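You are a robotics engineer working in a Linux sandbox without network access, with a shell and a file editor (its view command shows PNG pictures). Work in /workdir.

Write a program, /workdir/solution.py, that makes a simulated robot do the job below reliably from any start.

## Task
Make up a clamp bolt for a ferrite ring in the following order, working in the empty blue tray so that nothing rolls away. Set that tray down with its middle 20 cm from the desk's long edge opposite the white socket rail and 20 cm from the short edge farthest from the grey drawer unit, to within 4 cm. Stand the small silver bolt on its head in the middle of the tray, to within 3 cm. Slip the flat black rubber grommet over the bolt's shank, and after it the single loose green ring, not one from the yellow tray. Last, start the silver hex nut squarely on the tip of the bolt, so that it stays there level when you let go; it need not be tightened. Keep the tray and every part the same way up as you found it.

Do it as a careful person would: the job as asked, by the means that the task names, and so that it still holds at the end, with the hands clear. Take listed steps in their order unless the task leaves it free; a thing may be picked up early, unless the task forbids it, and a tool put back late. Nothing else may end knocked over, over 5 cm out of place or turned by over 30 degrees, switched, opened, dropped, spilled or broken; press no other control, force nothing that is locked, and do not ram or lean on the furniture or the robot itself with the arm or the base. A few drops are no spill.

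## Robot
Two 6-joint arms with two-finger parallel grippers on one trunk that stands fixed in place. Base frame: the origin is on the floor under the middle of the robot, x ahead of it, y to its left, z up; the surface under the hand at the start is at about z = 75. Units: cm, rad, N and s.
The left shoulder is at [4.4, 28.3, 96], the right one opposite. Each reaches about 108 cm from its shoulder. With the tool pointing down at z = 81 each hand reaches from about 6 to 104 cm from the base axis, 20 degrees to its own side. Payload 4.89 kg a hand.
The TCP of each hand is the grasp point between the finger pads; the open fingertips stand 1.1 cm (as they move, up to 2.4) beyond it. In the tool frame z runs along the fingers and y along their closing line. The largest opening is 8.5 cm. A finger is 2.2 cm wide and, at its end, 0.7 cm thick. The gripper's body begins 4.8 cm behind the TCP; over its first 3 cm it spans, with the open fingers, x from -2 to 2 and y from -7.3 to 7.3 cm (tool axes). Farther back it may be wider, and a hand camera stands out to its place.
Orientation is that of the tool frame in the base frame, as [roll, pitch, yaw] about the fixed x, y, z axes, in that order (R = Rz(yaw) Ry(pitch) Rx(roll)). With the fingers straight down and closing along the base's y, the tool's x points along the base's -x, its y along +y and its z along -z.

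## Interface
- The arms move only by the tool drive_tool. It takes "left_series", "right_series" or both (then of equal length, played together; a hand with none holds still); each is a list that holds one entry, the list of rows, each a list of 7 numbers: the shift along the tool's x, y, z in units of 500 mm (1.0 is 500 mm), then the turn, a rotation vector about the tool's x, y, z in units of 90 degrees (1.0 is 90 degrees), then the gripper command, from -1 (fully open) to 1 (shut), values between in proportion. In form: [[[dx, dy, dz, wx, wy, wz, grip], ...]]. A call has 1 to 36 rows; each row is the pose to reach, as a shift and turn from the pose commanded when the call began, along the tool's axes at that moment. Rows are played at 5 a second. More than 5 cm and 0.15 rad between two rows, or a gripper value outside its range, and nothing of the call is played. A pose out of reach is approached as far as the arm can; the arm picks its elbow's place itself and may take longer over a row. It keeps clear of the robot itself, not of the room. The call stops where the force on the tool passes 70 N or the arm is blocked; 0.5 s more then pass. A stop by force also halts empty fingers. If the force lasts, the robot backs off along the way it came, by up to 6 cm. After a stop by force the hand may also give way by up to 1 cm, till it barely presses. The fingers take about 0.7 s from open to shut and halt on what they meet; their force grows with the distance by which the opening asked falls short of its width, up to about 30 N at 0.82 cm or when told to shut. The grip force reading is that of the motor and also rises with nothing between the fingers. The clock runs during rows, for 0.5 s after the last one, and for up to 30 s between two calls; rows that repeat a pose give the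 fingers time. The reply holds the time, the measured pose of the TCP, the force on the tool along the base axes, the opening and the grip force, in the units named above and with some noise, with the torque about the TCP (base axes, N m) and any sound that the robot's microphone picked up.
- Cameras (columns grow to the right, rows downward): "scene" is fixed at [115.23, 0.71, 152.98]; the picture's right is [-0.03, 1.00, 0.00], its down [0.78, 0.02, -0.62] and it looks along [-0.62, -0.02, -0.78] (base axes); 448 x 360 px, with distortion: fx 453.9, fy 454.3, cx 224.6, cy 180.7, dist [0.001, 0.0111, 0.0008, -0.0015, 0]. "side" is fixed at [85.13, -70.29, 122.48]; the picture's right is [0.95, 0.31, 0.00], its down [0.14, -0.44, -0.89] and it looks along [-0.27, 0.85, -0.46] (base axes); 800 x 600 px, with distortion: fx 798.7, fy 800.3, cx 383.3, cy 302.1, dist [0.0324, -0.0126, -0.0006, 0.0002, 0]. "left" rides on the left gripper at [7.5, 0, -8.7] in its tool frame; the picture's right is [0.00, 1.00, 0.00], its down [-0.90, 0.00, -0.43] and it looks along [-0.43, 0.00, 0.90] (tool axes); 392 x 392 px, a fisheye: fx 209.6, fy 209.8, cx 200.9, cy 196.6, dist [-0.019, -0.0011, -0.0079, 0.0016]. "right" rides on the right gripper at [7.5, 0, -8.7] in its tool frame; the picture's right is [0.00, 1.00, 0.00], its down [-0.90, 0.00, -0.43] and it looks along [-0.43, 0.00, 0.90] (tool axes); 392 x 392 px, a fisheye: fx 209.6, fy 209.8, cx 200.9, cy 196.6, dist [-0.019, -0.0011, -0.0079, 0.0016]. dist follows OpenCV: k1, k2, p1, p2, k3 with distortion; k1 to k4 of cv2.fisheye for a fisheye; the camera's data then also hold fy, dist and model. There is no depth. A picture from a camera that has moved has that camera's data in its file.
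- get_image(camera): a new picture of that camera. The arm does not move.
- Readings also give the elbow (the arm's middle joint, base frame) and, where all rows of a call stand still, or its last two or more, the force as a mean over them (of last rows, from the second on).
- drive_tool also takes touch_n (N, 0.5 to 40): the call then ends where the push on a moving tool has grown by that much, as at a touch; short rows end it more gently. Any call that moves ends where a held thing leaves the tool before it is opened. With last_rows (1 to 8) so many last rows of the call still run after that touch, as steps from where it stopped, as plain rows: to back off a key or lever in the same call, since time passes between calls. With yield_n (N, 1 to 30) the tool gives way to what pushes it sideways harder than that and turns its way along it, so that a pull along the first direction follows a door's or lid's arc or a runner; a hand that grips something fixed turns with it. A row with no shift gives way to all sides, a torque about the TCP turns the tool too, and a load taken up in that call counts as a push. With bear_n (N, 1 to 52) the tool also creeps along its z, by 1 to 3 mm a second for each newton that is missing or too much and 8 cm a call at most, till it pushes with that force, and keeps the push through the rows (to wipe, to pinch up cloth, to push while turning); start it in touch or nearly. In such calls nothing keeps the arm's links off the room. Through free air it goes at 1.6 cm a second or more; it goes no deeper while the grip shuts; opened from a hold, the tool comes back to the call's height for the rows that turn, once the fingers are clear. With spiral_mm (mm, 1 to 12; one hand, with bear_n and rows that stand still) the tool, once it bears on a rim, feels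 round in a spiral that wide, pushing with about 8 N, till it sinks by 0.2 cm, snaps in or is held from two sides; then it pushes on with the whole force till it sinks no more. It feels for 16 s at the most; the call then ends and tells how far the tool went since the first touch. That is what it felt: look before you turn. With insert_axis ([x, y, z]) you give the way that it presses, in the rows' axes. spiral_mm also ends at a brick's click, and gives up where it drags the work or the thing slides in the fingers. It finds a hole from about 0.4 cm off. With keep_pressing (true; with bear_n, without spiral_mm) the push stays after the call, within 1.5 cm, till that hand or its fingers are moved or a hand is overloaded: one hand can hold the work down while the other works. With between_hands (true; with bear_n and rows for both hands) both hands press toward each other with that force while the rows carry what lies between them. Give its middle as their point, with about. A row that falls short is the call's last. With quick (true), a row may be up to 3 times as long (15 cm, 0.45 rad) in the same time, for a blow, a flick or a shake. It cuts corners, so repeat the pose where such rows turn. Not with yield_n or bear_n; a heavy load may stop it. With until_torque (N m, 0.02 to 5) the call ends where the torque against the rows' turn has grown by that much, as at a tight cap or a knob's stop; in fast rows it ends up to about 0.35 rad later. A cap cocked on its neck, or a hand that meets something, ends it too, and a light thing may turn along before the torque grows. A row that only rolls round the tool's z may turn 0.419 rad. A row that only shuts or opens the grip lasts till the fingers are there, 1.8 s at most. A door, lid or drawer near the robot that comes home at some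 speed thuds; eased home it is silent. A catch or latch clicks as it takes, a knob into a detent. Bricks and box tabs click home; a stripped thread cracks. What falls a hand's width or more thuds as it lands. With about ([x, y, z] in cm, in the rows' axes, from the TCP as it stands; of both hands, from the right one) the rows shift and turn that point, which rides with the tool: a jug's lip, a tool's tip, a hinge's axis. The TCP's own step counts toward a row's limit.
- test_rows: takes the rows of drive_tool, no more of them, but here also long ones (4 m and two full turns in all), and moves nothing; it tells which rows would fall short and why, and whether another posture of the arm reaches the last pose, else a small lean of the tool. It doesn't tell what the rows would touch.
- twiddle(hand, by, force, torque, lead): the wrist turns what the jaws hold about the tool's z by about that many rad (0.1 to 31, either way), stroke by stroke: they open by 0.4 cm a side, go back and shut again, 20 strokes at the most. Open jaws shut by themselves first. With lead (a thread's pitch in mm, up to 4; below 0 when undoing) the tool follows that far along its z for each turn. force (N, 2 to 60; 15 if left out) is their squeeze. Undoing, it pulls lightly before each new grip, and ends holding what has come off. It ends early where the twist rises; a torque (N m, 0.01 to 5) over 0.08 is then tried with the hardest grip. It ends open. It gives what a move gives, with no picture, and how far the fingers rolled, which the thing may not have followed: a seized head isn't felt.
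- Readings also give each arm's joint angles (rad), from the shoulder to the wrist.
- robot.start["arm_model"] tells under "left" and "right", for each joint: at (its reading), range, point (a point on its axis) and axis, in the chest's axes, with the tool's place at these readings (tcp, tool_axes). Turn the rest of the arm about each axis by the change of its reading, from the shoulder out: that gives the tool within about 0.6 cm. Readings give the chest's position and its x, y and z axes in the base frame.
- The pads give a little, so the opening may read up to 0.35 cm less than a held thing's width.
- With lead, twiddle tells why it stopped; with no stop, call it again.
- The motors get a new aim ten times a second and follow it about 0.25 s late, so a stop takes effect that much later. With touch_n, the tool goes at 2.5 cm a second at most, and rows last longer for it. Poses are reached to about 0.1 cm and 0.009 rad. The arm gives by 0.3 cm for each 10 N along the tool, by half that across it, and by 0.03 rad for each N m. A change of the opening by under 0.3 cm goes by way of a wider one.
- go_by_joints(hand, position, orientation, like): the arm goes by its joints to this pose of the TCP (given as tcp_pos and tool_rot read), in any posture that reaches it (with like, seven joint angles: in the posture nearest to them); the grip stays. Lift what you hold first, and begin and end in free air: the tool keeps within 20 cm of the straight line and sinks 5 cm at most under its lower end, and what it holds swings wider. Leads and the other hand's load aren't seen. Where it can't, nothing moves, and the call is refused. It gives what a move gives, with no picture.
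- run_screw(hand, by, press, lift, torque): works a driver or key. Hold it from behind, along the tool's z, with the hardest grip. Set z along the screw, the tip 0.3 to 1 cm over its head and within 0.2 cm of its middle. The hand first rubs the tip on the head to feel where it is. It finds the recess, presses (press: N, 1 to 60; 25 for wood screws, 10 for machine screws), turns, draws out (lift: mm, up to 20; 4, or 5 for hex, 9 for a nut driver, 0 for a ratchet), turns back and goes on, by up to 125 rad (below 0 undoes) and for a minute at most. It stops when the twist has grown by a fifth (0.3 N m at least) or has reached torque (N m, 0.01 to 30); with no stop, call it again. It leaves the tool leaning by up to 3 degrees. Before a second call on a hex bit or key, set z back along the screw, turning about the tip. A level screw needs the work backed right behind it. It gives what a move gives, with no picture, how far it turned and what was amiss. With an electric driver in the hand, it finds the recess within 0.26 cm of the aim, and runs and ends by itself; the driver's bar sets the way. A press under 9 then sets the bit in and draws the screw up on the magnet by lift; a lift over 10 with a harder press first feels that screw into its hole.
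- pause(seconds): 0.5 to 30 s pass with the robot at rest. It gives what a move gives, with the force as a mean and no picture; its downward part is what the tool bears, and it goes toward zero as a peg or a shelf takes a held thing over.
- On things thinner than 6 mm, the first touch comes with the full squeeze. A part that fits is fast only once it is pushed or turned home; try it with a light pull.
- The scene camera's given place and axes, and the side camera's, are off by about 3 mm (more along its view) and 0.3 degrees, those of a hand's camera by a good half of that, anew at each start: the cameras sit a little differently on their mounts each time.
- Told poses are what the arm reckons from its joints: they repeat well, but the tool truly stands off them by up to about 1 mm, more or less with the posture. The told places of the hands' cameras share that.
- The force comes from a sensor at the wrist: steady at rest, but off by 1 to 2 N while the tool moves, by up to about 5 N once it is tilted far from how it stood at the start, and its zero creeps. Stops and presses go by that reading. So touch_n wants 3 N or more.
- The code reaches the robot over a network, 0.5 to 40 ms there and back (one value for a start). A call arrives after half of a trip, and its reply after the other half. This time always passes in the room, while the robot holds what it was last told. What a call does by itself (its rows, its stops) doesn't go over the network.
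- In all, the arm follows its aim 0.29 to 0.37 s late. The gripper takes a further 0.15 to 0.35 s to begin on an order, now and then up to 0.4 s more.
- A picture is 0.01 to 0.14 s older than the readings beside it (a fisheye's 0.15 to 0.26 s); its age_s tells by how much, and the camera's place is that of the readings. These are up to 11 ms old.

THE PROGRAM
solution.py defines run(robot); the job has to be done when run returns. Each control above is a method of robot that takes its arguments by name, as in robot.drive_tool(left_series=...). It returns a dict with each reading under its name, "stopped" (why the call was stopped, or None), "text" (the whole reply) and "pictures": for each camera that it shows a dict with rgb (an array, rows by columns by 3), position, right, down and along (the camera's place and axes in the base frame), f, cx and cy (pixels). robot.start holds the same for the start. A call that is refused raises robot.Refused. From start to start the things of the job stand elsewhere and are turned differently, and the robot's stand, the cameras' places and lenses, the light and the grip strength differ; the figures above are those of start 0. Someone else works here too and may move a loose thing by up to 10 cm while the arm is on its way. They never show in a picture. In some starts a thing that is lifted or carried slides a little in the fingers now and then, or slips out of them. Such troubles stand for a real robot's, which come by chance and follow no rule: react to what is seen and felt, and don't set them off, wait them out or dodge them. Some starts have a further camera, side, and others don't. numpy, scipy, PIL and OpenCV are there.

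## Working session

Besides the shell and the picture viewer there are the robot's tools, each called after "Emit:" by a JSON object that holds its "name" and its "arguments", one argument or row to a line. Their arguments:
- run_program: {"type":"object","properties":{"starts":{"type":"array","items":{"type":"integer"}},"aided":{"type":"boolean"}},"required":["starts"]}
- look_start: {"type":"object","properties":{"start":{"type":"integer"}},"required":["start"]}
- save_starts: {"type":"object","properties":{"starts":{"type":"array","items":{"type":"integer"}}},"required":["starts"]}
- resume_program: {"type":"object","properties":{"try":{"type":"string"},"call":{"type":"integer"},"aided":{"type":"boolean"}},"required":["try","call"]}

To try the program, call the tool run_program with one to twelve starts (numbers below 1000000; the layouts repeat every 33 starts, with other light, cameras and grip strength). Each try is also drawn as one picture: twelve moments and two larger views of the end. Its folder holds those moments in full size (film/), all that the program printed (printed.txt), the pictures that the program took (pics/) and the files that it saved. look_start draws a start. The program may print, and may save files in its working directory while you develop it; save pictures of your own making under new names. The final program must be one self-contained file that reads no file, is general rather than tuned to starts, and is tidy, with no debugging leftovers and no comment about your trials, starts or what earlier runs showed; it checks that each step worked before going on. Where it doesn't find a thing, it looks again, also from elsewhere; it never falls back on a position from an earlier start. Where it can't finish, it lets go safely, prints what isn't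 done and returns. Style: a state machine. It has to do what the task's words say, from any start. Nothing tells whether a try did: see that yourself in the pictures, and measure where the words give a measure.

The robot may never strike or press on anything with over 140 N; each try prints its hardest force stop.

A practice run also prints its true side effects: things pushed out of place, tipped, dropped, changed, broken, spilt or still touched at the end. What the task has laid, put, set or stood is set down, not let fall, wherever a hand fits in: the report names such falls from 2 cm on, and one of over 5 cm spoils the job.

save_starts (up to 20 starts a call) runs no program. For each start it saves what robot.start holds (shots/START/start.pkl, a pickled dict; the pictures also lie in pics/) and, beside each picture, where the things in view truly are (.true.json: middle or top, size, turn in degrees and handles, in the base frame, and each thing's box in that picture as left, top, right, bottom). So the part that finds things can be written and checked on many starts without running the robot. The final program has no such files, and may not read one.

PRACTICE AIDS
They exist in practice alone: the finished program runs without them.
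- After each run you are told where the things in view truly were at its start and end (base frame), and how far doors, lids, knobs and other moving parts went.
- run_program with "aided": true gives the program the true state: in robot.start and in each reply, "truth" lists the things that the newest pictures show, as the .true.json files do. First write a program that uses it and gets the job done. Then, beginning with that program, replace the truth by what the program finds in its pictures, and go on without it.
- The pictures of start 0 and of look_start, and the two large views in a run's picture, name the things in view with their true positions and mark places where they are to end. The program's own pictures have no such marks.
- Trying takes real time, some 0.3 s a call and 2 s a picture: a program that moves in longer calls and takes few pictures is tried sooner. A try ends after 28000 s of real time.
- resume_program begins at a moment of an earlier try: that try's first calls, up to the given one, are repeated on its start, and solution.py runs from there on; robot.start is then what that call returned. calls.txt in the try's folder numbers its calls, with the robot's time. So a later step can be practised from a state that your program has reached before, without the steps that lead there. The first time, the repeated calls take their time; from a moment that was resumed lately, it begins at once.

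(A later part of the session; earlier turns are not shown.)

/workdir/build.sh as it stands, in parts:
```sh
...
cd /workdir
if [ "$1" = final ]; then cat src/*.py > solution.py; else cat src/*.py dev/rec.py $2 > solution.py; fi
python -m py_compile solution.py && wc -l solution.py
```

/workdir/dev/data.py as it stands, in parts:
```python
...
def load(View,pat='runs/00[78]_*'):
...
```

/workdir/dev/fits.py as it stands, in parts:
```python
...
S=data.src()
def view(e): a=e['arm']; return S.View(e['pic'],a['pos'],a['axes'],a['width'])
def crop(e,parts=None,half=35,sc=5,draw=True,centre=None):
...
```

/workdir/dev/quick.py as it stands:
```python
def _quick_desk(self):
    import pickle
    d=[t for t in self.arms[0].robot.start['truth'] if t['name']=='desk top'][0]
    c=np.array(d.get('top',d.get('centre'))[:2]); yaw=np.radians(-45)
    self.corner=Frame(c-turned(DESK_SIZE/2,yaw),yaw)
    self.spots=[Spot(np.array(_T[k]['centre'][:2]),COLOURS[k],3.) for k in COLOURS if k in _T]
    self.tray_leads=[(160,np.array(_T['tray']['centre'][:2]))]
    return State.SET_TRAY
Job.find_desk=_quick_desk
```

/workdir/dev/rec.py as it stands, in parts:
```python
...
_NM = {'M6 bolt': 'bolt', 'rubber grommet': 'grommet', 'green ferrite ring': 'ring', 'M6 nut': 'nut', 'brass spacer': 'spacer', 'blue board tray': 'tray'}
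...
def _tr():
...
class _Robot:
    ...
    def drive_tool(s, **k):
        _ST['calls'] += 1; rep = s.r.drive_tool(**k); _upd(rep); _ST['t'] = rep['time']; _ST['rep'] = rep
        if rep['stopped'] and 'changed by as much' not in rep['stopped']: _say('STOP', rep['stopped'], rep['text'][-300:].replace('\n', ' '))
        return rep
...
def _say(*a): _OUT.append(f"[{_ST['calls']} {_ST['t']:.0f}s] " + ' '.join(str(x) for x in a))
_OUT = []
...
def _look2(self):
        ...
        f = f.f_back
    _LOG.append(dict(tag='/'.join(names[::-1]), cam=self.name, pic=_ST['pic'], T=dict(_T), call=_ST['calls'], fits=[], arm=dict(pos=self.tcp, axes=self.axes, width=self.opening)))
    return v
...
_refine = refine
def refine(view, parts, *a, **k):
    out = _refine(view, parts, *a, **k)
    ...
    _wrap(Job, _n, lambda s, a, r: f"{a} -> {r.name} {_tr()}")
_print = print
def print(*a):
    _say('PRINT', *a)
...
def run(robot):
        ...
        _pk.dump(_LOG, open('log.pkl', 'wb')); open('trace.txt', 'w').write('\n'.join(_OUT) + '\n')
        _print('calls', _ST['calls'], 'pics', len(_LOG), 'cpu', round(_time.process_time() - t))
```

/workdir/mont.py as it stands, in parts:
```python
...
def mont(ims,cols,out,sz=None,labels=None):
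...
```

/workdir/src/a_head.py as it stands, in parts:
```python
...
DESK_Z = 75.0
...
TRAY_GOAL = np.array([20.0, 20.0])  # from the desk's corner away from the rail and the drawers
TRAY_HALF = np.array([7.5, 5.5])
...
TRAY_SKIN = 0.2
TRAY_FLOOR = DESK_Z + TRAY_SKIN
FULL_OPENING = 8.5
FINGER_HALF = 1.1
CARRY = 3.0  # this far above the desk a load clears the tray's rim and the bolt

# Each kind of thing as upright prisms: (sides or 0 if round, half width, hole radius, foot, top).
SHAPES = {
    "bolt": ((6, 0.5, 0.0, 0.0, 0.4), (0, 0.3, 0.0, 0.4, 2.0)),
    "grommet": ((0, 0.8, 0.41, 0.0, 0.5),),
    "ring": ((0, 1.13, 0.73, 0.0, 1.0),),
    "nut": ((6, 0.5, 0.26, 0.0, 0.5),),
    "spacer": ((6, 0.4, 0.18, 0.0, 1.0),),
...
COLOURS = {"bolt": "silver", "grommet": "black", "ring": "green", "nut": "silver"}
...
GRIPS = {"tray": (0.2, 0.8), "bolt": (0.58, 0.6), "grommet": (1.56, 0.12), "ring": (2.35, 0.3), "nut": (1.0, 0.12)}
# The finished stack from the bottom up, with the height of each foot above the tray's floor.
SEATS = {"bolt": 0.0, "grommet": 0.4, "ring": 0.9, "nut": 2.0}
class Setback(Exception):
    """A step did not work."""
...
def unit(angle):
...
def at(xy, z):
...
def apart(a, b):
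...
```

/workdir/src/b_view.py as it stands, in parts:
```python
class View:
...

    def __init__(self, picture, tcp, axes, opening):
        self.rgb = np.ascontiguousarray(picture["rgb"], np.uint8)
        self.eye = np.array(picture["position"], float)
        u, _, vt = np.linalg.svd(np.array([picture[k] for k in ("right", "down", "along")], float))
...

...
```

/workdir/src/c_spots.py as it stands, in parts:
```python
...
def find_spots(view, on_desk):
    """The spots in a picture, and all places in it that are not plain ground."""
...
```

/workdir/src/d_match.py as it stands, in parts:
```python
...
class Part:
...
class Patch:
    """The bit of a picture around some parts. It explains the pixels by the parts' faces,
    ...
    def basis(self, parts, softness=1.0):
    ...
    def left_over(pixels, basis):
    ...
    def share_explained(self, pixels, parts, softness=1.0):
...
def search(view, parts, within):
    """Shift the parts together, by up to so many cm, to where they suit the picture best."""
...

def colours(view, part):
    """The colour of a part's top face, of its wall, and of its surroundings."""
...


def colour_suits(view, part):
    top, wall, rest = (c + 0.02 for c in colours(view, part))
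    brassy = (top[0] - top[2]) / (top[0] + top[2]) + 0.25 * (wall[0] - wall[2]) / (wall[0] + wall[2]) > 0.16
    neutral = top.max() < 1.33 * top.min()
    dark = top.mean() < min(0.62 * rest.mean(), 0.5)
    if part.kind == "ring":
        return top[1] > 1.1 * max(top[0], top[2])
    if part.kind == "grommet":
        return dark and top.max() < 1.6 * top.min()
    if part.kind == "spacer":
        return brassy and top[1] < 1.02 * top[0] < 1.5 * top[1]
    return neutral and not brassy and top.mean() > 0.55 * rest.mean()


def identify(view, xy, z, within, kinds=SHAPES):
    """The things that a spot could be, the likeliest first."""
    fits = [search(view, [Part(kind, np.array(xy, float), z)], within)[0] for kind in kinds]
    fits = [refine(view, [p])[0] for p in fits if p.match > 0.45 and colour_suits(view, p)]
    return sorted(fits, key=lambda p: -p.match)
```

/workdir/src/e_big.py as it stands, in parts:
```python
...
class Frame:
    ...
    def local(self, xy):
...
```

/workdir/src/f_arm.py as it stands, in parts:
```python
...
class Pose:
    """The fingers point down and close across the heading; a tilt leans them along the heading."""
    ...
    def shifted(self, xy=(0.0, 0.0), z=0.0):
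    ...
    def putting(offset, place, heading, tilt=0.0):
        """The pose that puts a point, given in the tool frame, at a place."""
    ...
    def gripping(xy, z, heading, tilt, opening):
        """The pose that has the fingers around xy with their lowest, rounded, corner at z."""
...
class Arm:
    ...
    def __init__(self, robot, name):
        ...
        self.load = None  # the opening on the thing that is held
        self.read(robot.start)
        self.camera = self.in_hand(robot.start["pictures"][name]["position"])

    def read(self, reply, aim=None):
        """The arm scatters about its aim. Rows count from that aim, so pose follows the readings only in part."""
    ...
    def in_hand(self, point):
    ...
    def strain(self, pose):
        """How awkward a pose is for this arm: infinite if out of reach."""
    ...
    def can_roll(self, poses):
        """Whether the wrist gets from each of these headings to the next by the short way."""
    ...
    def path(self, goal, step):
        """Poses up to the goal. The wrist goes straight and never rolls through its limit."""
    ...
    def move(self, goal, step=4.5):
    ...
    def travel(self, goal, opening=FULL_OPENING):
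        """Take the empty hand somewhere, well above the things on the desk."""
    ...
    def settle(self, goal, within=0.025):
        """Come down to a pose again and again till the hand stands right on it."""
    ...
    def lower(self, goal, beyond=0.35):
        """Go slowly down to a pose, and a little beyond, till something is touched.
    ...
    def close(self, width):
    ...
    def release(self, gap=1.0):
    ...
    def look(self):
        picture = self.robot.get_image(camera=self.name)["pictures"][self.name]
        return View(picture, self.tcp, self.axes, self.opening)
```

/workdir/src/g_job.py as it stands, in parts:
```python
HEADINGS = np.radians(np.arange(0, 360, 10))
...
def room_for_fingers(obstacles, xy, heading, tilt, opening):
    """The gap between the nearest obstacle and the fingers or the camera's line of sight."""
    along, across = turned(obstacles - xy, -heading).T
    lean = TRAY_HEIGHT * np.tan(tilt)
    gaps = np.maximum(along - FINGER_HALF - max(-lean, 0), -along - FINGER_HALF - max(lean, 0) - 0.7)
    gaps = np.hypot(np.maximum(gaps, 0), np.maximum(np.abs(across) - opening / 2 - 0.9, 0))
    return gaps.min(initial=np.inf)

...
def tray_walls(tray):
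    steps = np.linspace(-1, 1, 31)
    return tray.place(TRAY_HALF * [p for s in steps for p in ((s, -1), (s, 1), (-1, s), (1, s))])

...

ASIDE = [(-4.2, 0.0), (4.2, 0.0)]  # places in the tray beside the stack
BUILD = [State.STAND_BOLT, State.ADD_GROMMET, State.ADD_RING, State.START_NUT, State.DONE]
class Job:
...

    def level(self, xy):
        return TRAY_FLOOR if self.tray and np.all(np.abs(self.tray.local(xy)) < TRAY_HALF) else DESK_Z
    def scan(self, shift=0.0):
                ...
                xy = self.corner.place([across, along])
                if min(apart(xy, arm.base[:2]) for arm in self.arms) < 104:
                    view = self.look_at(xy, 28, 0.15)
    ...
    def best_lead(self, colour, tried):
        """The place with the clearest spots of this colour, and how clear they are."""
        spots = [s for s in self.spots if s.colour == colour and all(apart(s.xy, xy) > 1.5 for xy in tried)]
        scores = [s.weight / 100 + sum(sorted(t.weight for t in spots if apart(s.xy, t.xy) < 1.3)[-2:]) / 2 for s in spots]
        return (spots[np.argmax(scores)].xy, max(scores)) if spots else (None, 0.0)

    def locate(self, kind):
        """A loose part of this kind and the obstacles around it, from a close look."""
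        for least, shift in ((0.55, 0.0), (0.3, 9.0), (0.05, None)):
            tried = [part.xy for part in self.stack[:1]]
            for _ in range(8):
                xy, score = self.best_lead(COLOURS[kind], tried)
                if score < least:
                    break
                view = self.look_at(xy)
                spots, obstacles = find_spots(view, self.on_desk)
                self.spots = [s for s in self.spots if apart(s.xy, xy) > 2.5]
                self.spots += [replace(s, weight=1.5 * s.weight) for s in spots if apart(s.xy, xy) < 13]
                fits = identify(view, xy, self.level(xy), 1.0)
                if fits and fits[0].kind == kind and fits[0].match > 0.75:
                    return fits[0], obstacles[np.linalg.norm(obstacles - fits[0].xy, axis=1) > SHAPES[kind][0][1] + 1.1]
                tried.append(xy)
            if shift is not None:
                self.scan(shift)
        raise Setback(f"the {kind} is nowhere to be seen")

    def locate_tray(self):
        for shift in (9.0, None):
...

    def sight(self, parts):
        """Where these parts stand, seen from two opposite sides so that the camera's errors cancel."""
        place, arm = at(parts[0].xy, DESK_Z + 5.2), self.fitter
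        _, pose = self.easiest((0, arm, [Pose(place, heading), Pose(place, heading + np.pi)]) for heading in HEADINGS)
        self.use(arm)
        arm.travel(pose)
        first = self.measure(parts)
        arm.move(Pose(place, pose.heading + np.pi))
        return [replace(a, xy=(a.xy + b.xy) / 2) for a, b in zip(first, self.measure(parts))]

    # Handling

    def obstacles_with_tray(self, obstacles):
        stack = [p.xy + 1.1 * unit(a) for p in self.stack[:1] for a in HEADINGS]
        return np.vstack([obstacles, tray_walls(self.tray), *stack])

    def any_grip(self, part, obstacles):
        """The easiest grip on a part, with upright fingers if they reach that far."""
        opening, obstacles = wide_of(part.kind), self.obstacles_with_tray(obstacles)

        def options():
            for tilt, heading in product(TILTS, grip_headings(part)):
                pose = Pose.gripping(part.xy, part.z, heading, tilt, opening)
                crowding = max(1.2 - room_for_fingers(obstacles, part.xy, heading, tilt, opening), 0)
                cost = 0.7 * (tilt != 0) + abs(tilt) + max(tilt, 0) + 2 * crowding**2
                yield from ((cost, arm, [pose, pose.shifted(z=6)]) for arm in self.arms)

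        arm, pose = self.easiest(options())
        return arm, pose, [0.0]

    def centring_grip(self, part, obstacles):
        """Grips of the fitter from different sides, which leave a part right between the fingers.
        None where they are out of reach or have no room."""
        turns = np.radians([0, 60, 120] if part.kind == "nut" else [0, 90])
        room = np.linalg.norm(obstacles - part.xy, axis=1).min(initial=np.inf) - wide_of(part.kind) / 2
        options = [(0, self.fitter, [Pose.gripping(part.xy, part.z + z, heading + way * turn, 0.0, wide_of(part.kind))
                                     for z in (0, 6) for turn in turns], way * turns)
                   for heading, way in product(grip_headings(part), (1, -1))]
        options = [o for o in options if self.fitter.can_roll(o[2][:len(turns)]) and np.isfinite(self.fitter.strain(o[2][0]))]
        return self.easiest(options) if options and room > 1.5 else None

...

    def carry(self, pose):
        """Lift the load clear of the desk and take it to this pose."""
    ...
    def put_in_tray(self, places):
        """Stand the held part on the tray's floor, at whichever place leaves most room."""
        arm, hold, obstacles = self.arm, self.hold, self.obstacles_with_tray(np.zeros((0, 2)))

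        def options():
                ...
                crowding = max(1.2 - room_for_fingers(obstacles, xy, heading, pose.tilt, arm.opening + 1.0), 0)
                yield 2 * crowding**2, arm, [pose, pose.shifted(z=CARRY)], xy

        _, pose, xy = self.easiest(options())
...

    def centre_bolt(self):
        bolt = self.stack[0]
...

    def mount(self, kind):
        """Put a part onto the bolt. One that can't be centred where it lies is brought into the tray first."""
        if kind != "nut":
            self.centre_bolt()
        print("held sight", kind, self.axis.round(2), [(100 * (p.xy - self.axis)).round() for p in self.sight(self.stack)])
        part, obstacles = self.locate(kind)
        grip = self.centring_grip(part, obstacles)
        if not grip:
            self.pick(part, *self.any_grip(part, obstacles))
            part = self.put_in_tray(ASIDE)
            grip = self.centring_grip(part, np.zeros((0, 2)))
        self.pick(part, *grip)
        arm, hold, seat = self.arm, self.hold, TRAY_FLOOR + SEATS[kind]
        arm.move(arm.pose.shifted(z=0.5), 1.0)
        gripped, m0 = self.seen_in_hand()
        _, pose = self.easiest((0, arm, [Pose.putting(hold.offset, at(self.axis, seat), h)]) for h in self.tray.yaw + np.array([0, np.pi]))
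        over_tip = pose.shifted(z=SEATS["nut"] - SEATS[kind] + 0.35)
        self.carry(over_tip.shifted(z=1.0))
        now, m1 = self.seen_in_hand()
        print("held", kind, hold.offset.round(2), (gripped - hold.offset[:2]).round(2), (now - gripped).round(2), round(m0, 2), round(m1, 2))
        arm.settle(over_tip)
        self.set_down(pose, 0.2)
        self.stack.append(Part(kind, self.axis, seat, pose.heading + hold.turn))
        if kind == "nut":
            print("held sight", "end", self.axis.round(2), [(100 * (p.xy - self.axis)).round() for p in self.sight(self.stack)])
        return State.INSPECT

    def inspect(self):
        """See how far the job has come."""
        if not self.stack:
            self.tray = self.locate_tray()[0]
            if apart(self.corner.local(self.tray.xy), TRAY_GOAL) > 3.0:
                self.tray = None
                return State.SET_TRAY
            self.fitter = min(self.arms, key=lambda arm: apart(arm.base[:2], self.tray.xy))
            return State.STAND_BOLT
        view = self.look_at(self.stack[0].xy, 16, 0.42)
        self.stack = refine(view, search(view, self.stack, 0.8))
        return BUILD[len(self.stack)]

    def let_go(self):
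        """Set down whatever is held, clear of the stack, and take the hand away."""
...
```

```bash
cd /workdir && python - <<'E'
import pickle
L=pickle.load(open('runs/015_start12/log.pkl','rb'))
for i in range(19,25): print(i,L[i]['tag'],L[i]['T']['tray']['centre'],L[i]['T']['tray']['yaw'],L[i]['T']['bolt']['centre'],L[i]['T']['ring']['centre'])
s=open('src/d_match.py').read()
a=s.index("def refine("); b=s.index("def colours(")
s=s[:a]+'''def refine(view, parts):
    """Fit place and turn to a fraction of a pixel: of the last part, and of those under it as one."""
    patch = Patch(view, parts)
    pixels = patch.pixels()[0, 0]

    def moved(q):
        steps = [q[1:4]] * (len(parts) - 1) + [q[-3:]]
        return [replace(p, xy=p.xy + d[:2], yaw=p.yaw + 2 * d[2]) for p, d in zip(parts, steps)]

    def miss(q):
        return np.append(patch.left_over(pixels, patch.basis(moved(q), 1 + 2 * q[0])), 0.02 * q)

    def slopes(q):
        here = miss(q)
        return np.stack([(miss(q + 0.004 * e) - here) / 0.004 for e in np.eye(len(q))], 1)

    limit = np.array([0.3] + [0.4] * 3 * len(parts[:2]))
    q = least_squares(miss, 0 * limit, slopes, (-limit, limit), x_scale=0.05, xtol=3e-3, ftol=1e-3, max_nfev=12).x
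    match = float(patch.share_explained(pixels, moved(q), 1 + 2 * q[0]))
    return [replace(p, match=match) for p in moved(q)]


'''+s[b:]
a=s.index("def colour_suits(")
s=s[:a]+'''def colour_suits(view, part):
    top, _, rest = (c + 0.02 for c in colours(view, part))
    red, green, blue = top
    brassy = (green - blue) / (green + blue)
    if part.kind == "ring":
        in_yellow_tray = rest[1] > max(0.8 * rest[0], 1.7 * rest[2])
        return green > 1.1 * max(red, blue) and not in_yellow_tray
    if part.kind == "grommet":
        return top.mean() < min(0.62 * rest.mean(), 0.5) and top.max() < 1.6 * top.min()
    if part.kind == "spacer":
        return brassy > 0.025 and green < 1.02 * red < 1.5 * green
    return brassy < 0.07 and top.max() < 1.33 * top.min() and top.mean() > 0.55 * rest.mean()


def identify(view, xy, z, within):
    """The thing that a spot is likeliest to be. On the desk, only what has plain ground around it counts."""
    fits = []
    for kind in SHAPES:
        part, = search(view, [Part(kind, np.array(xy, float), z)], within)
        if part.match > 0.4 and colour_suits(view, part):
            part, = refine(view, [part])
            patch = Patch(view, [part], 10 if z == DESK_Z else 6)
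            fits.append(replace(part, match=float(patch.share_explained(patch.pixels()[0, 0], [part]))))
    best = max(fits, key=lambda p: p.match, default=None)
    return best if best and best.match > (0.72 if COLOURS.get(best.kind) == "silver" else 0.55) else None


'''
open('src/d_match.py','w').write(s)

s=open('src/b_view.py').read()
s=s.replace("def __init__(self, picture, tcp, axes, opening):","def __init__(self, picture, tcp, axes, opening, bias=(0.0, 0.0, 0.0)):")
s=s.replace('self.eye = np.array(picture["position"], float)','self.eye = np.array(picture["position"], float) - axes @ bias')
open('src/b_view.py','w').write(s)
s=open('src/f_arm.py').read()
s=s.replace("self.axes, self.opening)\n","self.axes, self.opening, self.bias)\n")
s=s.replace("        self.read(robot.start)\n","        self.bias = np.zeros(3)  # how far off its camera is told to be, in the tool frame\n        self.read(robot.start)\n")
open('src/f_arm.py','w').write(s)

s=open('src/g_job.py').read()
a=s.index("    def locate(self"); b=s.index("    def locate_tray")
s=s[:a]+'''    def locate(self, kind):
        """A loose part of this kind and the obstacles around it, from a close look."""
        for least, shift in ((0.55, 0.0), (0.3, 9.0), (0.05, None)):
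            tried = [part.xy for part in self.stack[:1]]
            for _ in range(6):
                xy, score = self.best_lead(COLOURS[kind], tried)
                if score < least:
                    break
                view = self.look_at(xy)
                spots, obstacles = find_spots(view, self.on_desk)
                self.spots = [s for s in self.spots if apart(s.xy, xy) > 2.5]
                self.spots += [replace(s, weight=1.5 * s.weight) for s in spots if apart(s.xy, xy) < 13]
                part = identify(view, xy, self.level(xy), 1.0)
                if part and part.kind == kind:
                    return part, obstacles[np.linalg.norm(obstacles - part.xy, axis=1) > SHAPES[kind][0][1] + 1.3]
                tried.append(xy)
            if shift is not None:
                self.scan(shift)
        raise Setback(f"the {kind} is nowhere to be seen")

'''+s[b:]
s=s.replace('''        spots = [s for s in self.spots if s.colour == colour and all(apart(s.xy, xy) > 1.5 for xy in tried)]
''','''        spots = [s for s in self.spots if s.colour == colour and self.within_reach(s.xy)
                 and all(apart(s.xy, xy) > 1.5 for xy in tried)]
''')
s=s.replace("if min(apart(xy, arm.base[:2]) for arm in self.arms) < 104:","if self.within_reach(xy):")
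s=s.replace('''    def level(self, xy):''','''    def within_reach(self, xy):
        return min(apart(xy, arm.base[:2]) for arm in self.arms) < 104

    def level(self, xy):''')
a=s.index("    def sight(self"); b=s.index("    def carry(self")
s=s[:a]+'''    def sight(self, parts):
        """Where these parts stand, seen from two opposite sides so that the camera's error cancels."""
        place, arm = at(parts[0].xy, DESK_Z + 5.2), self.fitter
        _, pose = self.easiest((0, arm, [Pose(place, heading), Pose(place, heading + np.pi)]) for heading in HEADINGS)
        self.use(arm)
        arm.travel(pose)
        first = self.measure(parts)
        arm.move(Pose(place, pose.heading + np.pi))
        second = self.measure(parts)
        print("held views", [(100 * at(b.xy - a.xy, 0) / 2 @ arm.axes)[:2].round().tolist() for a, b in zip(first, second)], arm.bias.round(2))
        if len(parts) < 3:
            arm.bias += at(second[-1].xy - first[-1].xy, 0) / 2 @ arm.axes
        return [replace(a, xy=(a.xy + b.xy) / 2) for a, b in zip(first, second)]

    # Handling

    def around(self, part, obstacles=()):
        """What the fingers have to keep clear of when they go for this part. All in the tray is known."""
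        stack = [p.xy + SHAPES[p.kind][0][1] * unit(a) for p in self.stack if p is not part for a in HEADINGS]
        return np.vstack([tray_walls(self.tray), *stack, *(obstacles if part.z == DESK_Z else ())])

    def any_grip(self, part, obstacles):
        """The easiest grip on a part, with upright fingers if they reach that far."""
        opening, obstacles = wide_of(part.kind), self.around(part, obstacles)

        def options():
            for tilt, heading in product(TILTS, grip_headings(part)):
                pose = Pose.gripping(part.xy, part.z, heading, tilt, opening)
                crowding = max(1.2 - room_for_fingers(obstacles, part.xy, heading, tilt, opening), 0)
                cost = 0.7 * (tilt != 0) + abs(tilt) + max(tilt, 0) + 2 * crowding**2
                yield from ((cost, arm, [pose, pose.shifted(z=6)]) for arm in self.arms)

        return *self.easiest(options()), [0.0]

    def centring_grip(self, part, obstacles=()):
        """Upright grips of the fitter from different sides, which leave a part right between the fingers.
        None where they are out of reach or have no room."""
        arm, opening, obstacles = self.fitter, wide_of(part.kind), self.around(part, obstacles)
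        options = []
        for heading, way in product(grip_headings(part), (1, -1)):
            turns = way * np.radians(GRIP_TURNS[part.kind])
            poses = [Pose.gripping(part.xy, part.z, heading + turn, 0.0, opening) for turn in turns]
            room = min(room_for_fingers(obstacles, part.xy, heading + t, 0.0, opening) for t in np.linspace(0, turns[-1], 7))
            if room > 0.15 and arm.can_roll(poses) and np.isfinite(arm.strain(poses[0].shifted(z=6))):
                options.append((max(1.2 - room, 0), arm, poses, turns))
        return self.easiest(options) if options else None

    def pick(self, part, arm, pose, turns):
        """Grip a part where it stands, once for each of these turns of the hand. Returns its place."""
        (width, height), opening = GRIPS[part.kind], wide_of(part.kind)
        self.use(arm)
        arm.travel(pose.shifted(z=CARRY + 0.4), opening + 2.5)
        xy = self.measure([part])[0].xy
        pose = Pose.gripping(xy, part.z, pose.heading, pose.tilt, opening)
        arm.asked = opening
        arm.move(pose.shifted(z=2.6))
        touch = arm.lower(pose)
        if touch is None or touch > 0.3:
            raise Setback(f"the fingers did not get down beside the {part.kind}")
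        for turn in turns:
            if turn:
                arm.release(opening - width)
            grip = Pose.gripping(xy, part.z + touch + height, pose.heading + turn, pose.tilt, width)
            arm.move(grip.shifted(z=0.3))
            arm.move(grip)
            if not arm.close(width):
                raise Setback(f"the fingers closed on {arm.opening:.2f} cm, not on the {part.kind}")
            offset = arm.in_hand(at(xy, part.z + touch)) * [1, 0, 1]
            xy = (arm.tcp + arm.axes @ offset)[:2]
        self.spots = [s for s in self.spots if apart(s.xy, part.xy) > 2.0]
        self.hold = Hold(part.kind, offset, part.yaw - arm.pose.heading)
        return xy

'''+s[b:]
s=s.replace('''        arm, hold, obstacles = self.arm, self.hold, self.obstacles_with_tray(np.zeros((0, 2)))
''','''        arm, hold = self.arm, self.hold
        obstacles = self.around(Part(hold.kind, self.tray.xy, TRAY_FLOOR))
''')
s=s.replace('''                yield 2 * crowding**2, arm, [pose, pose.shifted(z=CARRY)], xy
''','''                room = np.linalg.norm(obstacles - xy, axis=1).min()
                yield 2 * crowding**2 - room, arm, [pose, pose.shifted(z=CARRY)], xy
''')
s=s.replace("ASIDE = [(-4.2, 0.0), (4.2, 0.0)]","ASIDE = [(way * x, 0.0) for way in (-1, 1) for x in (3.7, 3.9, 4.1, 4.3)]")
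s=s.replace("np.abs(across) - opening / 2 - 0.9","np.abs(across) - opening / 2 - FINGER_THICK")
s=s.replace("-along - FINGER_HALF - max(lean, 0) - 0.7)","-along - FINGER_HALF - max(lean, 0))")
s=s.replace(" or the camera's line of sight.","."). replace("steps = np.linspace(-1, 1, 31)\n    return tray.place(TRAY_HALF *","steps = np.linspace(-1, 1, 31)\n    return tray.place((TRAY_HALF - TRAY_SKIN) *")
a=s.index("    def centre_bolt"); b=s.index("    def let_go")
s=s[:a]+'''    def mount(self, kind):
        """Put a part onto the bolt. One that can't be centred where it lies is brought into the tray first."""
        part, obstacles = self.locate(kind)
        grip = self.centring_grip(part, obstacles)
        if not grip:
            self.pick(part, *self.any_grip(part, obstacles))
            self.put_in_tray(ASIDE)
            return State.INSPECT
        bolt = self.stack[0]
        if kind == "grommet":  # its hole is too tight for the camera alone, so the fingers centre the bolt too
            self.stack = [replace(bolt, xy=self.pick(bolt, *self.centring_grip(bolt)))]
            self.leave()
        self.pick(part, *grip)
        arm, hold, axis, seat = self.arm, self.hold, self.stack[0].xy, TRAY_FLOOR + SEATS[kind]
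        arm.move(arm.pose.shifted(z=0.5), 1.0)
        gripped, m0 = self.seen_in_hand()
        _, pose = self.easiest((0, arm, [Pose.putting(hold.offset, at(axis, seat), heading)]) for heading in HEADINGS)
        over_tip = pose.shifted(z=SEATS["nut"] - SEATS[kind] + 0.35)
        self.carry(over_tip.shifted(z=1.0))
        now, m1 = self.seen_in_hand()
        print("held", kind, hold.offset.round(2), (gripped - hold.offset[:2]).round(2), (now - gripped).round(2), round(m0, 2), round(m1, 2))
        arm.settle(over_tip)
        self.set_down(pose, 0.2)
        self.stack.append(Part(kind, axis, seat, pose.heading + hold.turn))
        return State.INSPECT

    def inspect(self):
        """See how far the job has come."""
        if not self.stack:
            self.tray = self.locate_tray()[0]
            if apart(self.corner.local(self.tray.xy), TRAY_GOAL) > 3.0:
                self.tray = None
                return State.SET_TRAY
            self.fitter = min(self.arms, key=lambda arm: apart(arm.base[:2], self.tray.xy))
            return State.STAND_BOLT
        before = self.stack[0].xy
        self.stack = self.sight(self.stack)
        print("held sight", before.round(2), [(100 * (p.xy - before)).round().tolist() for p in self.stack])
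        return BUILD[len(self.stack)]

'''+s[b:]
open('src/g_job.py','w').write(s)
s=open('src/a_head.py').read()
s=s.replace("FINGER_HALF = 1.1\n","FINGER_HALF = 1.1\nFINGER_THICK = 1.3  # at the height of the tray's rim\n")
s=s.replace("# The finished stack","# The turns of the hand, in degrees, at which a part is gripped one after the other to centre it.\nGRIP_TURNS = {\"bolt\": (0, 90), \"grommet\": (0, 90), \"ring\": (0,), \"nut\": (0, 60, 120)}\n# The finished stack")
open('src/a_head.py','w').write(s)

s=open('dev/rec.py').read()
s=s.replace("        if rep['stopped'] and","""        j = _ST.get('job')
        if j and j.hold and j.hold.kind in _T and any(_NM.get(t['name']) == j.hold.kind for t in rep.get('truth') or []):
            n = j.arm.name; R = Rotation.from_euler('xyz', rep[n + '_tool_rot']).as_matrix(); t = _T[j.hold.kind]
            o = (np.array(t['centre']) - rep[n + '_tcp_pos']) @ R
            if _ST.get('hold') is not j.hold: _ST['hold'] = j.hold; _ST['o'] = o
            if np.linalg.norm(o - _ST['o']) > (0.17 if j.hold.kind != 'tray' else .6): _say('SLIDE', j.hold.kind, (o - _ST['o']).round(2), 'tilt', t['tilt'], 'w', rep[n + '_width']); _print('SLIDE', _OUT[-1]); _ST['o'] = o
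        if rep['stopped'] and""")
s=s.replace("_print = print\n","_ji = Job.__init__\ndef _jinit(self, r): _ji(self, r); _ST['job'] = self\nJob.__init__ = _jinit\n_print = print\n")
s=s.replace("width=self.opening)))","width=self.opening, bias=self.bias.copy())))")
s=s.replace("        _print('calls',","        _print(_tr(), 'calls',")
open('dev/rec.py','w').write(s)
s=open('dev/fits.py').read()
s=s.replace("a['axes'],a['width'])","a['axes'],a['width'],a.get('bias',np.zeros(3)))")
open('dev/fits.py','w').write(s)
E
./build.sh dev dev/quick.py
```

```text
19 mount/locate/look_at [56.4, -7.0, 76.1] 141.0 [56.1, -6.5, 76.2] [75.3, 8.1, 75.5]
20 mount/pick/measure [56.4, -7.0, 76.1] 141.0 [56.1, -6.5, 76.2] [75.3, 8.1, 75.5]
21 mount/pick/measure [56.4, -7.0, 76.1] 141.0 [56.1, -6.5, 76.2] [59.9, -9.8, 75.7]
22 mount/seen_in_hand [56.6, -7.1, 76.1] 142.0 [56.4, -6.5, 76.2] [59.9, -9.5, 76.3]
23 mount/seen_in_hand [56.6, -7.1, 76.1] 142.0 [56.4, -6.5, 76.2] [56.2, -6.5, 79.1]
24 inspect/look_at [56.6, -7.1, 76.1] 142.0 [56.4, -6.5, 76.2] [56.2, -6.5, 76.6]
1098 solution.py
```

Emit:
{"name": "run_program", "arguments": {
  "starts": [12,0,30,4],
  "aided": true
}}

```text
start 12: the program ran to its end; ended at 475 s after 221 calls; force stops 0; side effects: none; picture: runs/016_start12/film.png
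truly, at the start (base frame, cm): blue board tray middle [70.9, 21.4, 76.1], turned 161.0 degrees; desk top top [113.1, 21.2, 75.0], turned -135.0 degrees; M6 bolt middle [81.0, 9.1, 76.0], turned -59.0 degrees; blue board tray top [70.9, 21.4, 75.2], turned 161.0 degrees; rubber grommet middle [89.7, -11.5, 75.2], turned -88.0 degrees; green ferrite ring middle [75.3, 8.1, 75.5], turned 139.0 degrees; M6 nut middle [75.6, -20.4, 75.2], turned 137.0 degrees; green plug middle [76.5, -35.4, 75.3], turned -98.0 degrees; transformer wire middle [78.5, -39.5, 75.3]; transformer wire middle [78.8, -39.5, 75.3]; gate transformer board middle [76.8, -44.4, 76.4], turned 40.0 degrees; driver board middle [83.8, -35.0, 76.0], turned 47.0 degrees; blue plug middle [76.2, -48.8, 76.0], turned -131.0 degrees; brass spacer middle [81.3, -4.9, 75.5], turned -135.0 degrees; 4A gate lead plug middle [88.0, -31.8, 75.3], turned -155.0 degrees; power bridge board middle [88.3, -40.6, 77.8], turned 45.0 degrees
truly, at the end (base frame, cm): blue board tray middle [56.6, -7.1, 76.1], turned 141.0 degrees; desk top top [113.1, 21.2, 75.0], turned -135.0 degrees; M6 bolt middle [56.7, -7.0, 76.2], turned -69.0 degrees; blue board tray top [56.6, -7.1, 75.2], turned 141.0 degrees; rubber grommet middle [56.7, -7.1, 75.9], turned -36.0 degrees; green ferrite ring middle [56.7, -7.0, 76.6], turned 119.0 degrees; M6 nut middle [56.9, -6.9, 77.5], turned 91.0 degrees; blue plug middle [76.2, -48.8, 76.0], turned -131.0 degrees; gate transformer board middle [76.8, -44.4, 76.4], turned 40.0 degrees; green plug middle [76.5, -35.4, 75.3], turned -98.0 degrees; transformer wire middle [78.5, -39.5, 75.3]; transformer wire middle [78.8, -39.5, 75.3]; red pulse box middle [82.5, -49.2, 76.1],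 turned 45.0 degrees; feedback sense lead middle [82.7, -53.0, 75.5]; overcurrent sense lead middle [82.8, -52.6, 75.5]
truly, parts that move: pulse rate knob turns from 0 (shut) to 270 (open) degrees: 0 at the start, 0 to 0 on the way, 0 at the end; bench supply voltage knob turns from 0 (shut) to 270 (open) degrees: 0 at the start, 0 to 0 on the way, 0 at the end; bench supply current limit knob turns from 0 (shut) to 270 (open) degrees: 135 at the start, 135 to 135 on the way, 135 at the end; bench supply power button slides from 0 (shut) to 2 (open) mm: -0 at the start, -0 to -0 on the way, -0 at the end; kit tester function knob turns from 0 (shut) to 270 (open) degrees: 0 at the start, 0 to 0 on the way, 0 at the end; yellow-ringed fibre plug's bayonet sleeve turns from 90 (shut) to 0 (open) degrees: 0 at the start, 0 to 0 on the way, 0 at the end
[10] SET_TRAY: the fingers missed the tray's wall
SLIDE [213 455s] SLIDE nut [-0.18  0.04  0.  ] tilt 18 w 2.04
b(56.7,-7.0,76.2) g(56.7,-7.1,75.9) n(56.9,-6.9,77.5,T18) r(56.7,-7.0,76.6) t(56.6,-7.1,76.1) calls 221 pics 50 cpu 17

start 0: the program ran to its end; ended at 382 s after 166 calls; force stops 0; side effects: none; picture: runs/016_start0/film.png
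truly, at the start (base frame, cm): blue board tray middle [76.2, 15.3, 76.1], turned -121.0 degrees; desk top top [120.2, 21.2, 75.0], turned -135.0 degrees; M6 bolt middle [85.6, 3.4, 76.0], turned 61.0 degrees; blue board tray top [76.2, 15.3, 75.2], turned -121.0 degrees; rubber grommet middle [68.4, 4.8, 75.2], turned -36.0 degrees; green ferrite ring middle [82.4, -0.3, 75.5], turned -39.0 degrees; M6 nut middle [84.6, -18.5, 75.2], turned 61.0 degrees; green plug middle [83.6, -35.4, 75.3], turned -98.0 degrees; brass spacer middle [84.8, -8.6, 75.5], turned -135.0 degrees; transformer wire middle [85.6, -39.5, 75.3]; transformer wire middle [85.9, -39.5, 75.3]; driver dust cap middle [88.3, -37.3, 75.8], turned -43.0 degrees; gate transformer board middle [83.8, -44.4, 76.4], turned 40.0 degrees; driver board middle [90.8, -35.0, 76.0], turned 47.0 degrees; power bridge board middle [95.4, -40.6, 77.8], turned 45.0 degrees
truly, at the end (base frame, cm): blue board tray middle [63.6, -4.8, 76.1], turned 180.0 degrees; M6 bolt middle [63.7, -5.0, 76.2], turned -16.0 degrees; blue board tray top [63.6, -4.8, 75.2], turned 180.0 degrees; rubber grommet middle [63.6, -4.9, 75.9], turned -145.0 degrees; green ferrite ring middle [63.8, -4.9, 76.6], turned -39.0 degrees; M6 nut middle [63.6, -5.0, 77.5], turned 20.0 degrees
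truly, parts that move: bench supply voltage knob turns from 0 (shut) to 270 (open) degrees: 0 at the start, 0 to 0 on the way, 0 at the end
b(63.7,-5.0,76.2) g(63.6,-4.9,75.9) n(63.6,-5.0,77.5) r(63.8,-4.9,76.6) t(63.6,-4.8,76.1) calls 166 pics 26 cpu 7

start 30: the program ran to its end; ended at 406 s after 180 calls; force stops 0; side effects: none; picture: runs/016_start30/film.png
truly, at the start (base frame, cm): blue board tray middle [88.8, 26.7, 76.1], turned 166.0 degrees; desk top top [120.2, 21.2, 75.0], turned -135.0 degrees; M6 bolt middle [82.0, 13.9, 76.0], turned -96.0 degrees; blue board tray top [88.8, 26.7, 75.2], turned 166.0 degrees; rubber grommet middle [80.2, 3.3, 75.2], turned 7.0 degrees; green ferrite ring middle [94.8, -6.6, 75.5], turned -143.0 degrees; M6 nut middle [76.4, -32.2, 75.2], turned -175.0 degrees; green plug middle [83.6, -35.4, 75.3], turned -98.0 degrees; gate transformer board middle [83.8, -44.4, 76.4], turned 40.0 degrees; transformer wire middle [85.6, -39.5, 75.3]; transformer wire middle [85.9, -39.4, 75.3]; blue plug middle [83.3, -48.8, 76.0], turned -131.0 degrees; driver dust cap middle [88.3, -37.3, 75.8], turned -43.0 degrees; driver board middle [90.9, -35.0, 76.0], turned 47.0 degrees; pulse rate knob middle [86.5, -49.9, 76.2], turned to 0.0 degrees (shut 0.0, open 270.0); brass spacer middle [84.4, -9.0, 75.5], turned -135.0 degrees
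truly, at the end (base frame, cm): blue board tray middle [63.8, -7.1, 76.1], turned 146.0 degrees; desk top top [120.2, 21.2, 75.0], turned -135.0 degrees; M6 bolt middle [64.1, -6.8, 76.2], turned -114.0 degrees; blue board tray top [63.8, -7.1, 75.2], turned 146.0 degrees; rubber grommet middle [64.2, -6.7, 75.9], turned 62.0 degrees; green ferrite ring middle [64.2, -6.7, 76.6], turned -124.0 degrees; M6 nut middle [64.1, -6.8, 77.5], turned 140.0 degrees; blue plug middle [83.3, -48.8, 76.0], turned -131.0 degrees
truly, parts that move: pulse rate knob turns from 0 (shut) to 270 (open) degrees: 0 at the start, 0 to 0 on the way, 0 at the end; bench supply voltage knob turns from 0 (shut) to 270 (open) degrees: 0 at the start, 0 to 0 on the way, 0 at the end; bench supply current limit knob turns from 0 (shut) to 270 (open) degrees: 135 at the start, 135 to 135 on the way, 135 at the end; bench supply power button slides from 0 (shut) to 2 (open) mm: -0 at the start, -0 to -0 on the way, -0 at the end; kit tester function knob turns from 0 (shut) to 270 (open) degrees: 0 at the start, 0 to 0 on the way, 0 at the end
b(64.1,-6.8,76.2) g(64.2,-6.7,75.9) n(64.1,-6.8,77.5) r(64.2,-6.7,76.6) t(63.8,-7.1,76.1) calls 180 pics 30 cpu 8

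start 4: the program ran to its end; ended at 525 s after 221 calls; force stops 0; side effects: none; picture: runs/016_start4/film.png
truly, at the start (base frame, cm): blue board tray middle [109.4, 24.3, 76.1], turned -54.0 degrees; desk top top [127.3, 21.2, 75.0], turned -135.0 degrees; M6 bolt middle [94.6, -9.9, 76.0], turned -153.0 degrees; blue board tray top [109.4, 24.3, 75.2], turned -54.0 degrees; rubber grommet middle [98.8, 12.0, 75.2], turned -61.0 degrees; green ferrite ring middle [85.3, 6.5, 75.5], turned -19.0 degrees; M6 nut middle [85.3, -35.9, 75.2], turned 15.0 degrees; green plug middle [90.6, -35.4, 75.3], turned -98.0 degrees
truly, at the end (base frame, cm): blue board tray middle [70.7, -7.2, 76.1], turned -64.0 degrees; desk top top [127.3, 21.2, 75.0], turned -135.0 degrees; M6 bolt middle [70.3, -7.6, 76.2], turned -145.0 degrees; blue board tray top [70.7, -7.2, 75.2], turned -64.0 degrees; rubber grommet middle [70.3, -7.6, 75.9], turned 48.0 degrees; green ferrite ring middle [70.3, -7.5, 76.6], turned 2.0 degrees; M6 nut middle [70.2, -7.5, 77.5], turned 130.0 degrees
truly, parts that move: bench supply voltage knob turns from 0 (shut) to 270 (open) degrees: 0 at the start, 0 to 0 on the way, 0 at the end; bench supply current limit knob turns from 0 (shut) to 270 (open) degrees: 135 at the start, 135 to 135 on the way, 135 at the end; bench supply power button slides from 0 (shut) to 2 (open) mm: -0 at the start, -0 to -0 on the way, -0 at the end; pulse rate knob turns from 0 (shut) to 270 (open) degrees: 0 at the start, 0 to 0 on the way, 0 at the end
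b(70.3,-7.6,76.2) g(70.3,-7.6,75.9) n(70.2,-7.5,77.5) r(70.3,-7.5,76.6) t(70.7,-7.2,76.1) calls 221 pics 34 cpu 9
```

```bash
cd /workdir && cp -r src /tmp/src_016 && head -8 runs/016_start12/trace.txt | cut -c1-200; for s in 12 0 30 4; do echo == $s; grep -E "PRINT|close|SLIDE|inspect \(" runs/016_start$s/trace.txt | cut -c1-170 | tail -22; done
```

```text
[9 20s] lower left None err [-0. -0.] F[0.0, 0.7, 1.1] h-0.34 t-0.00
[10 26s] close False w0.0 gf28.5
[10 26s] PRINT SET_TRAY: the fingers missed the tray's wall
[12 30s] let_go () -> INSPECT b(81.0,9.1,76.0) g(89.7,-11.5,75.2) n(75.6,-20.4,75.2) r(75.3,8.1,75.5) t(64.3,14.4,76.1)
[15 33s] inspect () -> SET_TRAY b(81.0,9.1,76.0) g(89.7,-11.5,75.2) n(75.6,-20.4,75.2) r(75.3,8.1,75.5) t(64.3,14.4,76.1)
[22 47s] lower left None err [-0.06  0.04] F[0.3, 0.4, 0.8] h-0.34 t-0.00
[23 54s] close True w0.19 gf29.9
[26 64s] lower left -0.02 err [ 0.06 -0.07] F[0.6, 0.5, 1.2] h-0.69 t-0.00
== 12
[61 133s] inspect () -> ADD_GROMMET b(56.5,-7.1,76.2) g(89.7,-11.5,75.2) n(75.6,-20.4,75.2) r(75.3,8.1,75.5) t(56.6,-7.1,76.1)
[72 162s] close True w0.6 gf8.8
[76 176s] close True w0.6 gf34.3
[87 202s] close True w1.61 gf20.4
[91 216s] close True w1.61 gf19.7
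[96 223s] PRINT held grommet [-0.02  0.    2.5 ] [-0.07 -0.04] [-0.01 -0.04] 0.94 0.87
[110 251s] PRINT held views [[-7.0, -4.0], [-8.0, -7.0]] [0.16 0.24 0.  ]
[110 251s] PRINT held sight [56.64 -7.04] [[-2.0, 6.0], [4.0, 5.0]]
[110 251s] inspect () -> ADD_RING b(56.7,-7.1,76.2) g(56.7,-7.1,75.9) n(75.6,-20.4,75.2) r(75.3,8.1,75.5) t(56.6,-7.1,76.1)
[121 276s] close True w2.33 gf19.7
[126 283s] PRINT held ring [0.03 0.   2.73] [ 0.11 -0.13] [-0.18  0.1 ] 0.64 0.79
[138 307s] PRINT held views [[-5.0, -6.0], [-5.0, -6.0], [4.0, 0.0]] [0.09 0.17 0.  ]
[138 307s] PRINT held sight [56.62 -6.97] [[14.0, 3.0], [20.0, 2.0], [14.0, -0.0]]
[138 307s] inspect () -> START_NUT b(56.7,-7.1,76.2) g(56.7,-7.1,75.9) n(75.6,-20.4,75.2) r(56.7,-7.0,76.6) t(56.6,-7.1,76.1)
[185 399s] close True w1.01 gf21.9
[189 412s] close True w1.01 gf22.8
[193 425s] close True w1.01 gf20.8
[198 432s] PRINT held nut [-0.01 -0.    2.53] [ 0.01 -0.05] [-0.02 -0.03] 0.76 0.77
[213 455s] SLIDE nut [-0.18  0.04  0.  ] tilt 18 w 2.04
[219 469s] PRINT held views [[1.0, -0.0], [1.0, -0.0], [1.0, -0.0], [-5.0, 5.0]] [0.09 0.17 0.  ]
[219 469s] PRINT held sight [56.76 -6.94] [[1.0, 4.0], [7.0, 3.0], [1.0, 0.0], [21.0, 5.0]]
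[219 469s] inspect () -> DONE b(56.7,-7.0,76.2) g(56.7,-7.1,75.9) n(56.9,-6.9,77.5,T18) r(56.7,-7.0,76.6) t(56.6,-7.1,76.1)
== 0
[40 106s] PRINT held sight [63.55 -4.91] [[3.0, -4.0]]
[40 106s] inspect () -> ADD_GROMMET b(63.6,-4.9,76.2) g(68.4,4.8,75.2) n(84.6,-18.5,75.2) r(82.4,-0.3,75.5) t(63.6,-4.8,76.1)
[51 131s] close True w0.56 gf27.9
[55 145s] close True w0.56 gf27.7
[66 171s] close True w1.56 gf19.2
[70 184s] close True w1.51 gf18.9
[75 192s] PRINT held grommet [-0.02  0.    2.5 ] [ 0.02 -0.02] [ 0.02 -0.04] 0.77 0.96
[89 221s] PRINT held views [[-2.0, -1.0], [-2.0, -2.0]] [ 0.24 -0.11 -0.  ]
[89 221s] PRINT held sight [63.68 -4.96] [[-4.0, -4.0], [-9.0, -4.0]]
[89 221s] inspect () -> ADD_RING b(63.7,-5.0,76.2) g(63.6,-4.9,75.9) n(84.6,-18.5,75.2) r(82.4,-0.3,75.5) t(63.6,-4.8,76.1)
[100 245s] close True w2.4 gf19.6
[105 252s] PRINT held ring [ 0.04 -0.    2.72] [ 0.04 -0.08] [-0.08  0.04] 0.73 0.79
[121 284s] PRINT held views [[-3.0, -5.0], [-3.0, -5.0], [6.0, -3.0]] [ 0.22 -0.13 -0.  ]
[121 284s] PRINT held sight [63.64 -5.  ] [[2.0, 3.0], [-3.0, 4.0], [12.0, -1.0]]
[121 284s] inspect () -> START_NUT b(63.7,-5.0,76.2) g(63.6,-5.0,75.9) n(84.6,-18.5,75.2) r(63.7,-4.9,76.6) t(63.6,-4.8,76.1)
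[132 309s] close True w1.0 gf18.6
[136 321s] close True w1.0 gf18.5
[140 334s] close True w1.0 gf17.2
[145 341s] PRINT held nut [-0.05 -0.    2.51] [ 0.08 -0.01] [-0.02 -0.05] 0.78 0.8
[164 376s] PRINT held views [[5.0, -1.0], [5.0, -1.0], [5.0, -1.0], [1.0, -0.0]] [ 0.22 -0.13 -0.  ]
[164 376s] PRINT held sight [63.67 -4.97] [[-0.0, 4.0], [-5.0, 4.0], [10.0, -1.0], [-3.0, -3.0]]
[164 376s] inspect () -> DONE b(63.7,-5.0,76.2) g(63.6,-4.9,75.9) n(63.6,-5.0,77.5) r(63.8,-4.9,76.6) t(63.6,-4.8,76.1)
== 30
[66 162s] close True w1.55 gf13.1
[70 175s] close True w1.55 gf21.6
[75 182s] PRINT held grommet [-0.01 -0.    2.54] [0.03 0.05] [-0.1  -0.04] 0.93 0.91
[89 210s] PRINT held views [[-1.0, 1.0], [-3.0, 1.0]] [ 0.07 -0.    0.  ]
[89 210s] PRINT held sight [64.11 -6.78] [[3.0, 2.0], [9.0, 7.0]]
[89 210s] inspect () -> ADD_RING b(64.1,-6.8,76.2) g(64.1,-6.7,75.9) n(76.4,-32.2,75.2) r(94.8,-6.6,75.5) t(63.8,-7.1,76.1)
[102 235s] close True w2.31 gf12.9
[113 263s] PRINT held views [[1.0, 2.0], [-2.0, 0.0]] [0.04 0.01 0.  ]
[113 263s] PRINT held sight [64.14 -6.76] [[-0.0, 2.0], [4.0, 4.0]]
[113 263s] inspect () -> ADD_RING b(64.1,-6.8,76.2) g(64.1,-6.7,75.9) n(76.4,-32.2,75.2) r(60.4,-4.9,75.7) t(63.8,-7.1,76.1)
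[124 287s] close True w2.35 gf15.8
[129 293s] PRINT held ring [0.02 0.   2.69] [0.03 0.07] [-0.03 -0.08] 0.83 0.63
[145 324s] PRINT held views [[2.0, -1.0], [2.0, -1.0], [8.0, -2.0]] [0.02 0.01 0.  ]
[145 324s] PRINT held sight [64.14 -6.74] [[2.0, -4.0], [6.0, -2.0], [7.0, 5.0]]
[145 324s] inspect () -> START_NUT b(64.1,-6.8,76.2) g(64.1,-6.8,75.9) n(76.4,-32.2,75.2) r(64.2,-6.7,76.6) t(63.8,-7.1,76.1)
[156 350s] close True w1.01 gf16.9
[160 362s] close True w1.01 gf17.5
[164 374s] close True w1.01 gf17.9
[169 382s] PRINT held nut [-0.02 -0.    2.47] [ 0.05 -0.01] [-0. -0.] 0.77 0.81
[178 401s] PRINT held views [[5.0, 1.0], [5.0, 1.0], [5.0, 1.0], [4.0, -1.0]] [0.02 0.01 0.  ]
[178 401s] PRINT held sight [64.15 -6.79] [[2.0, 3.0], [6.0, 6.0], [7.0, 12.0], [5.0, 5.0]]
[178 401s] inspect () -> DONE b(64.1,-6.8,76.2) g(64.2,-6.7,75.9) n(64.1,-6.8,77.5) r(64.2,-6.7,76.6) t(63.8,-7.1,76.1)
== 4
[95 243s] close True w1.59 gf22.6
[99 256s] close True w1.57 gf22.9
[104 265s] PRINT held grommet [-0.01 -0.    2.53] [ 0.08 -0.05] [-0.09  0.12] 0.93 0.9
[116 290s] PRINT held views [[-2.0, 2.0], [-5.0, 3.0]] [ 0.22 -0.07 -0.  ]
[116 290s] PRINT held sight [70.3  -7.52] [[-7.0, 3.0], [-8.0, 5.0]]
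[116 290s] inspect () -> ADD_RING b(70.2,-7.6,76.2) g(70.2,-7.6,75.9) n(85.3,-35.9,75.2) r(85.3,6.5,75.5) t(70.7,-7.2,76.1)
[128 320s] close True w2.35 gf22.2
[140 351s] PRINT held views [[4.0, -2.0], [1.0, -1.0]] [ 0.18 -0.04 -0.  ]
[140 351s] PRINT held sight [70.22 -7.49] [[-2.0, 1.0], [-2.0, 3.0]]
[140 351s] inspect () -> ADD_RING b(70.2,-7.6,76.2) g(70.2,-7.6,75.9) n(85.3,-35.9,75.2) r(68.8,-3.8,75.7) t(70.7,-7.2,76.1)
[151 377s] close True w2.35 gf22.0
[156 384s] PRINT held ring [0.01 0.   2.72] [ 0.01 -0.01] [-0.03  0.07] 0.9 0.78
[166 407s] PRINT held views [[0.0, 0.0], [0.0, 0.0], [4.0, -1.0]] [ 0.19 -0.05 -0.  ]
[166 407s] PRINT held sight [70.2  -7.48] [[4.0, -3.0], [4.0, -1.0], [10.0, 8.0]]
[166 407s] inspect () -> START_NUT b(70.2,-7.6,76.2) g(70.3,-7.6,75.9) n(85.3,-35.9,75.2) r(70.3,-7.5,76.6) t(70.7,-7.2,76.1)
[177 433s] close True w1.0 gf24.4
[181 446s] close True w1.0 gf24.3
[185 458s] close True w1.0 gf24.4
[190 467s] PRINT held nut [ 0.04 -0.    2.6 ] [ 0.15 -0.06] [-0.07  0.1 ] 0.96 0.88
[219 518s] PRINT held views [[6.0, -1.0], [6.0, -1.0], [6.0, -1.0], [3.0, -2.0]] [ 0.19 -0.05 -0.  ]
[219 518s] PRINT held sight [70.24 -7.51] [[-1.0, 0.0], [-1.0, 2.0], [5.0, 11.0], [-2.0, 10.0]]
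[219 518s] inspect () -> DONE b(70.3,-7.6,76.2) g(70.3,-7.6,75.9) n(70.2,-7.5,77.5) r(70.3,-7.5,76.6) t(70.7,-7.2,76.1)
```

```bash
cd /workdir && python - <<'E'
import sys; sys.path.insert(0,'dev')
from fits import *
ims=[];lab=[]
for s in (12,0,30,4):
    L=pickle.load(open(f'runs/016_start{s}/log.pkl','rb'))
    for i,e in enumerate(L):
        if 'sight' in e['tag'] and len(e['fits'][0])>=3:
            parts=[S.Part(**p) for p in e['fits'][0]]
            ims.append(crop(e,parts,30,4,False)); lab.append(f"{s} #{i} h{np.arctan2(-e['arm']['axes'][0,1],e['arm']['axes'][1,1]):.2f}")
            if len(parts)==3: ims.append(crop(e,parts[:1],30,4,True)); lab.append('')
mont(ims,6,'/tmp/v.png',labels=lab)
E
```

```text
(no output)
```

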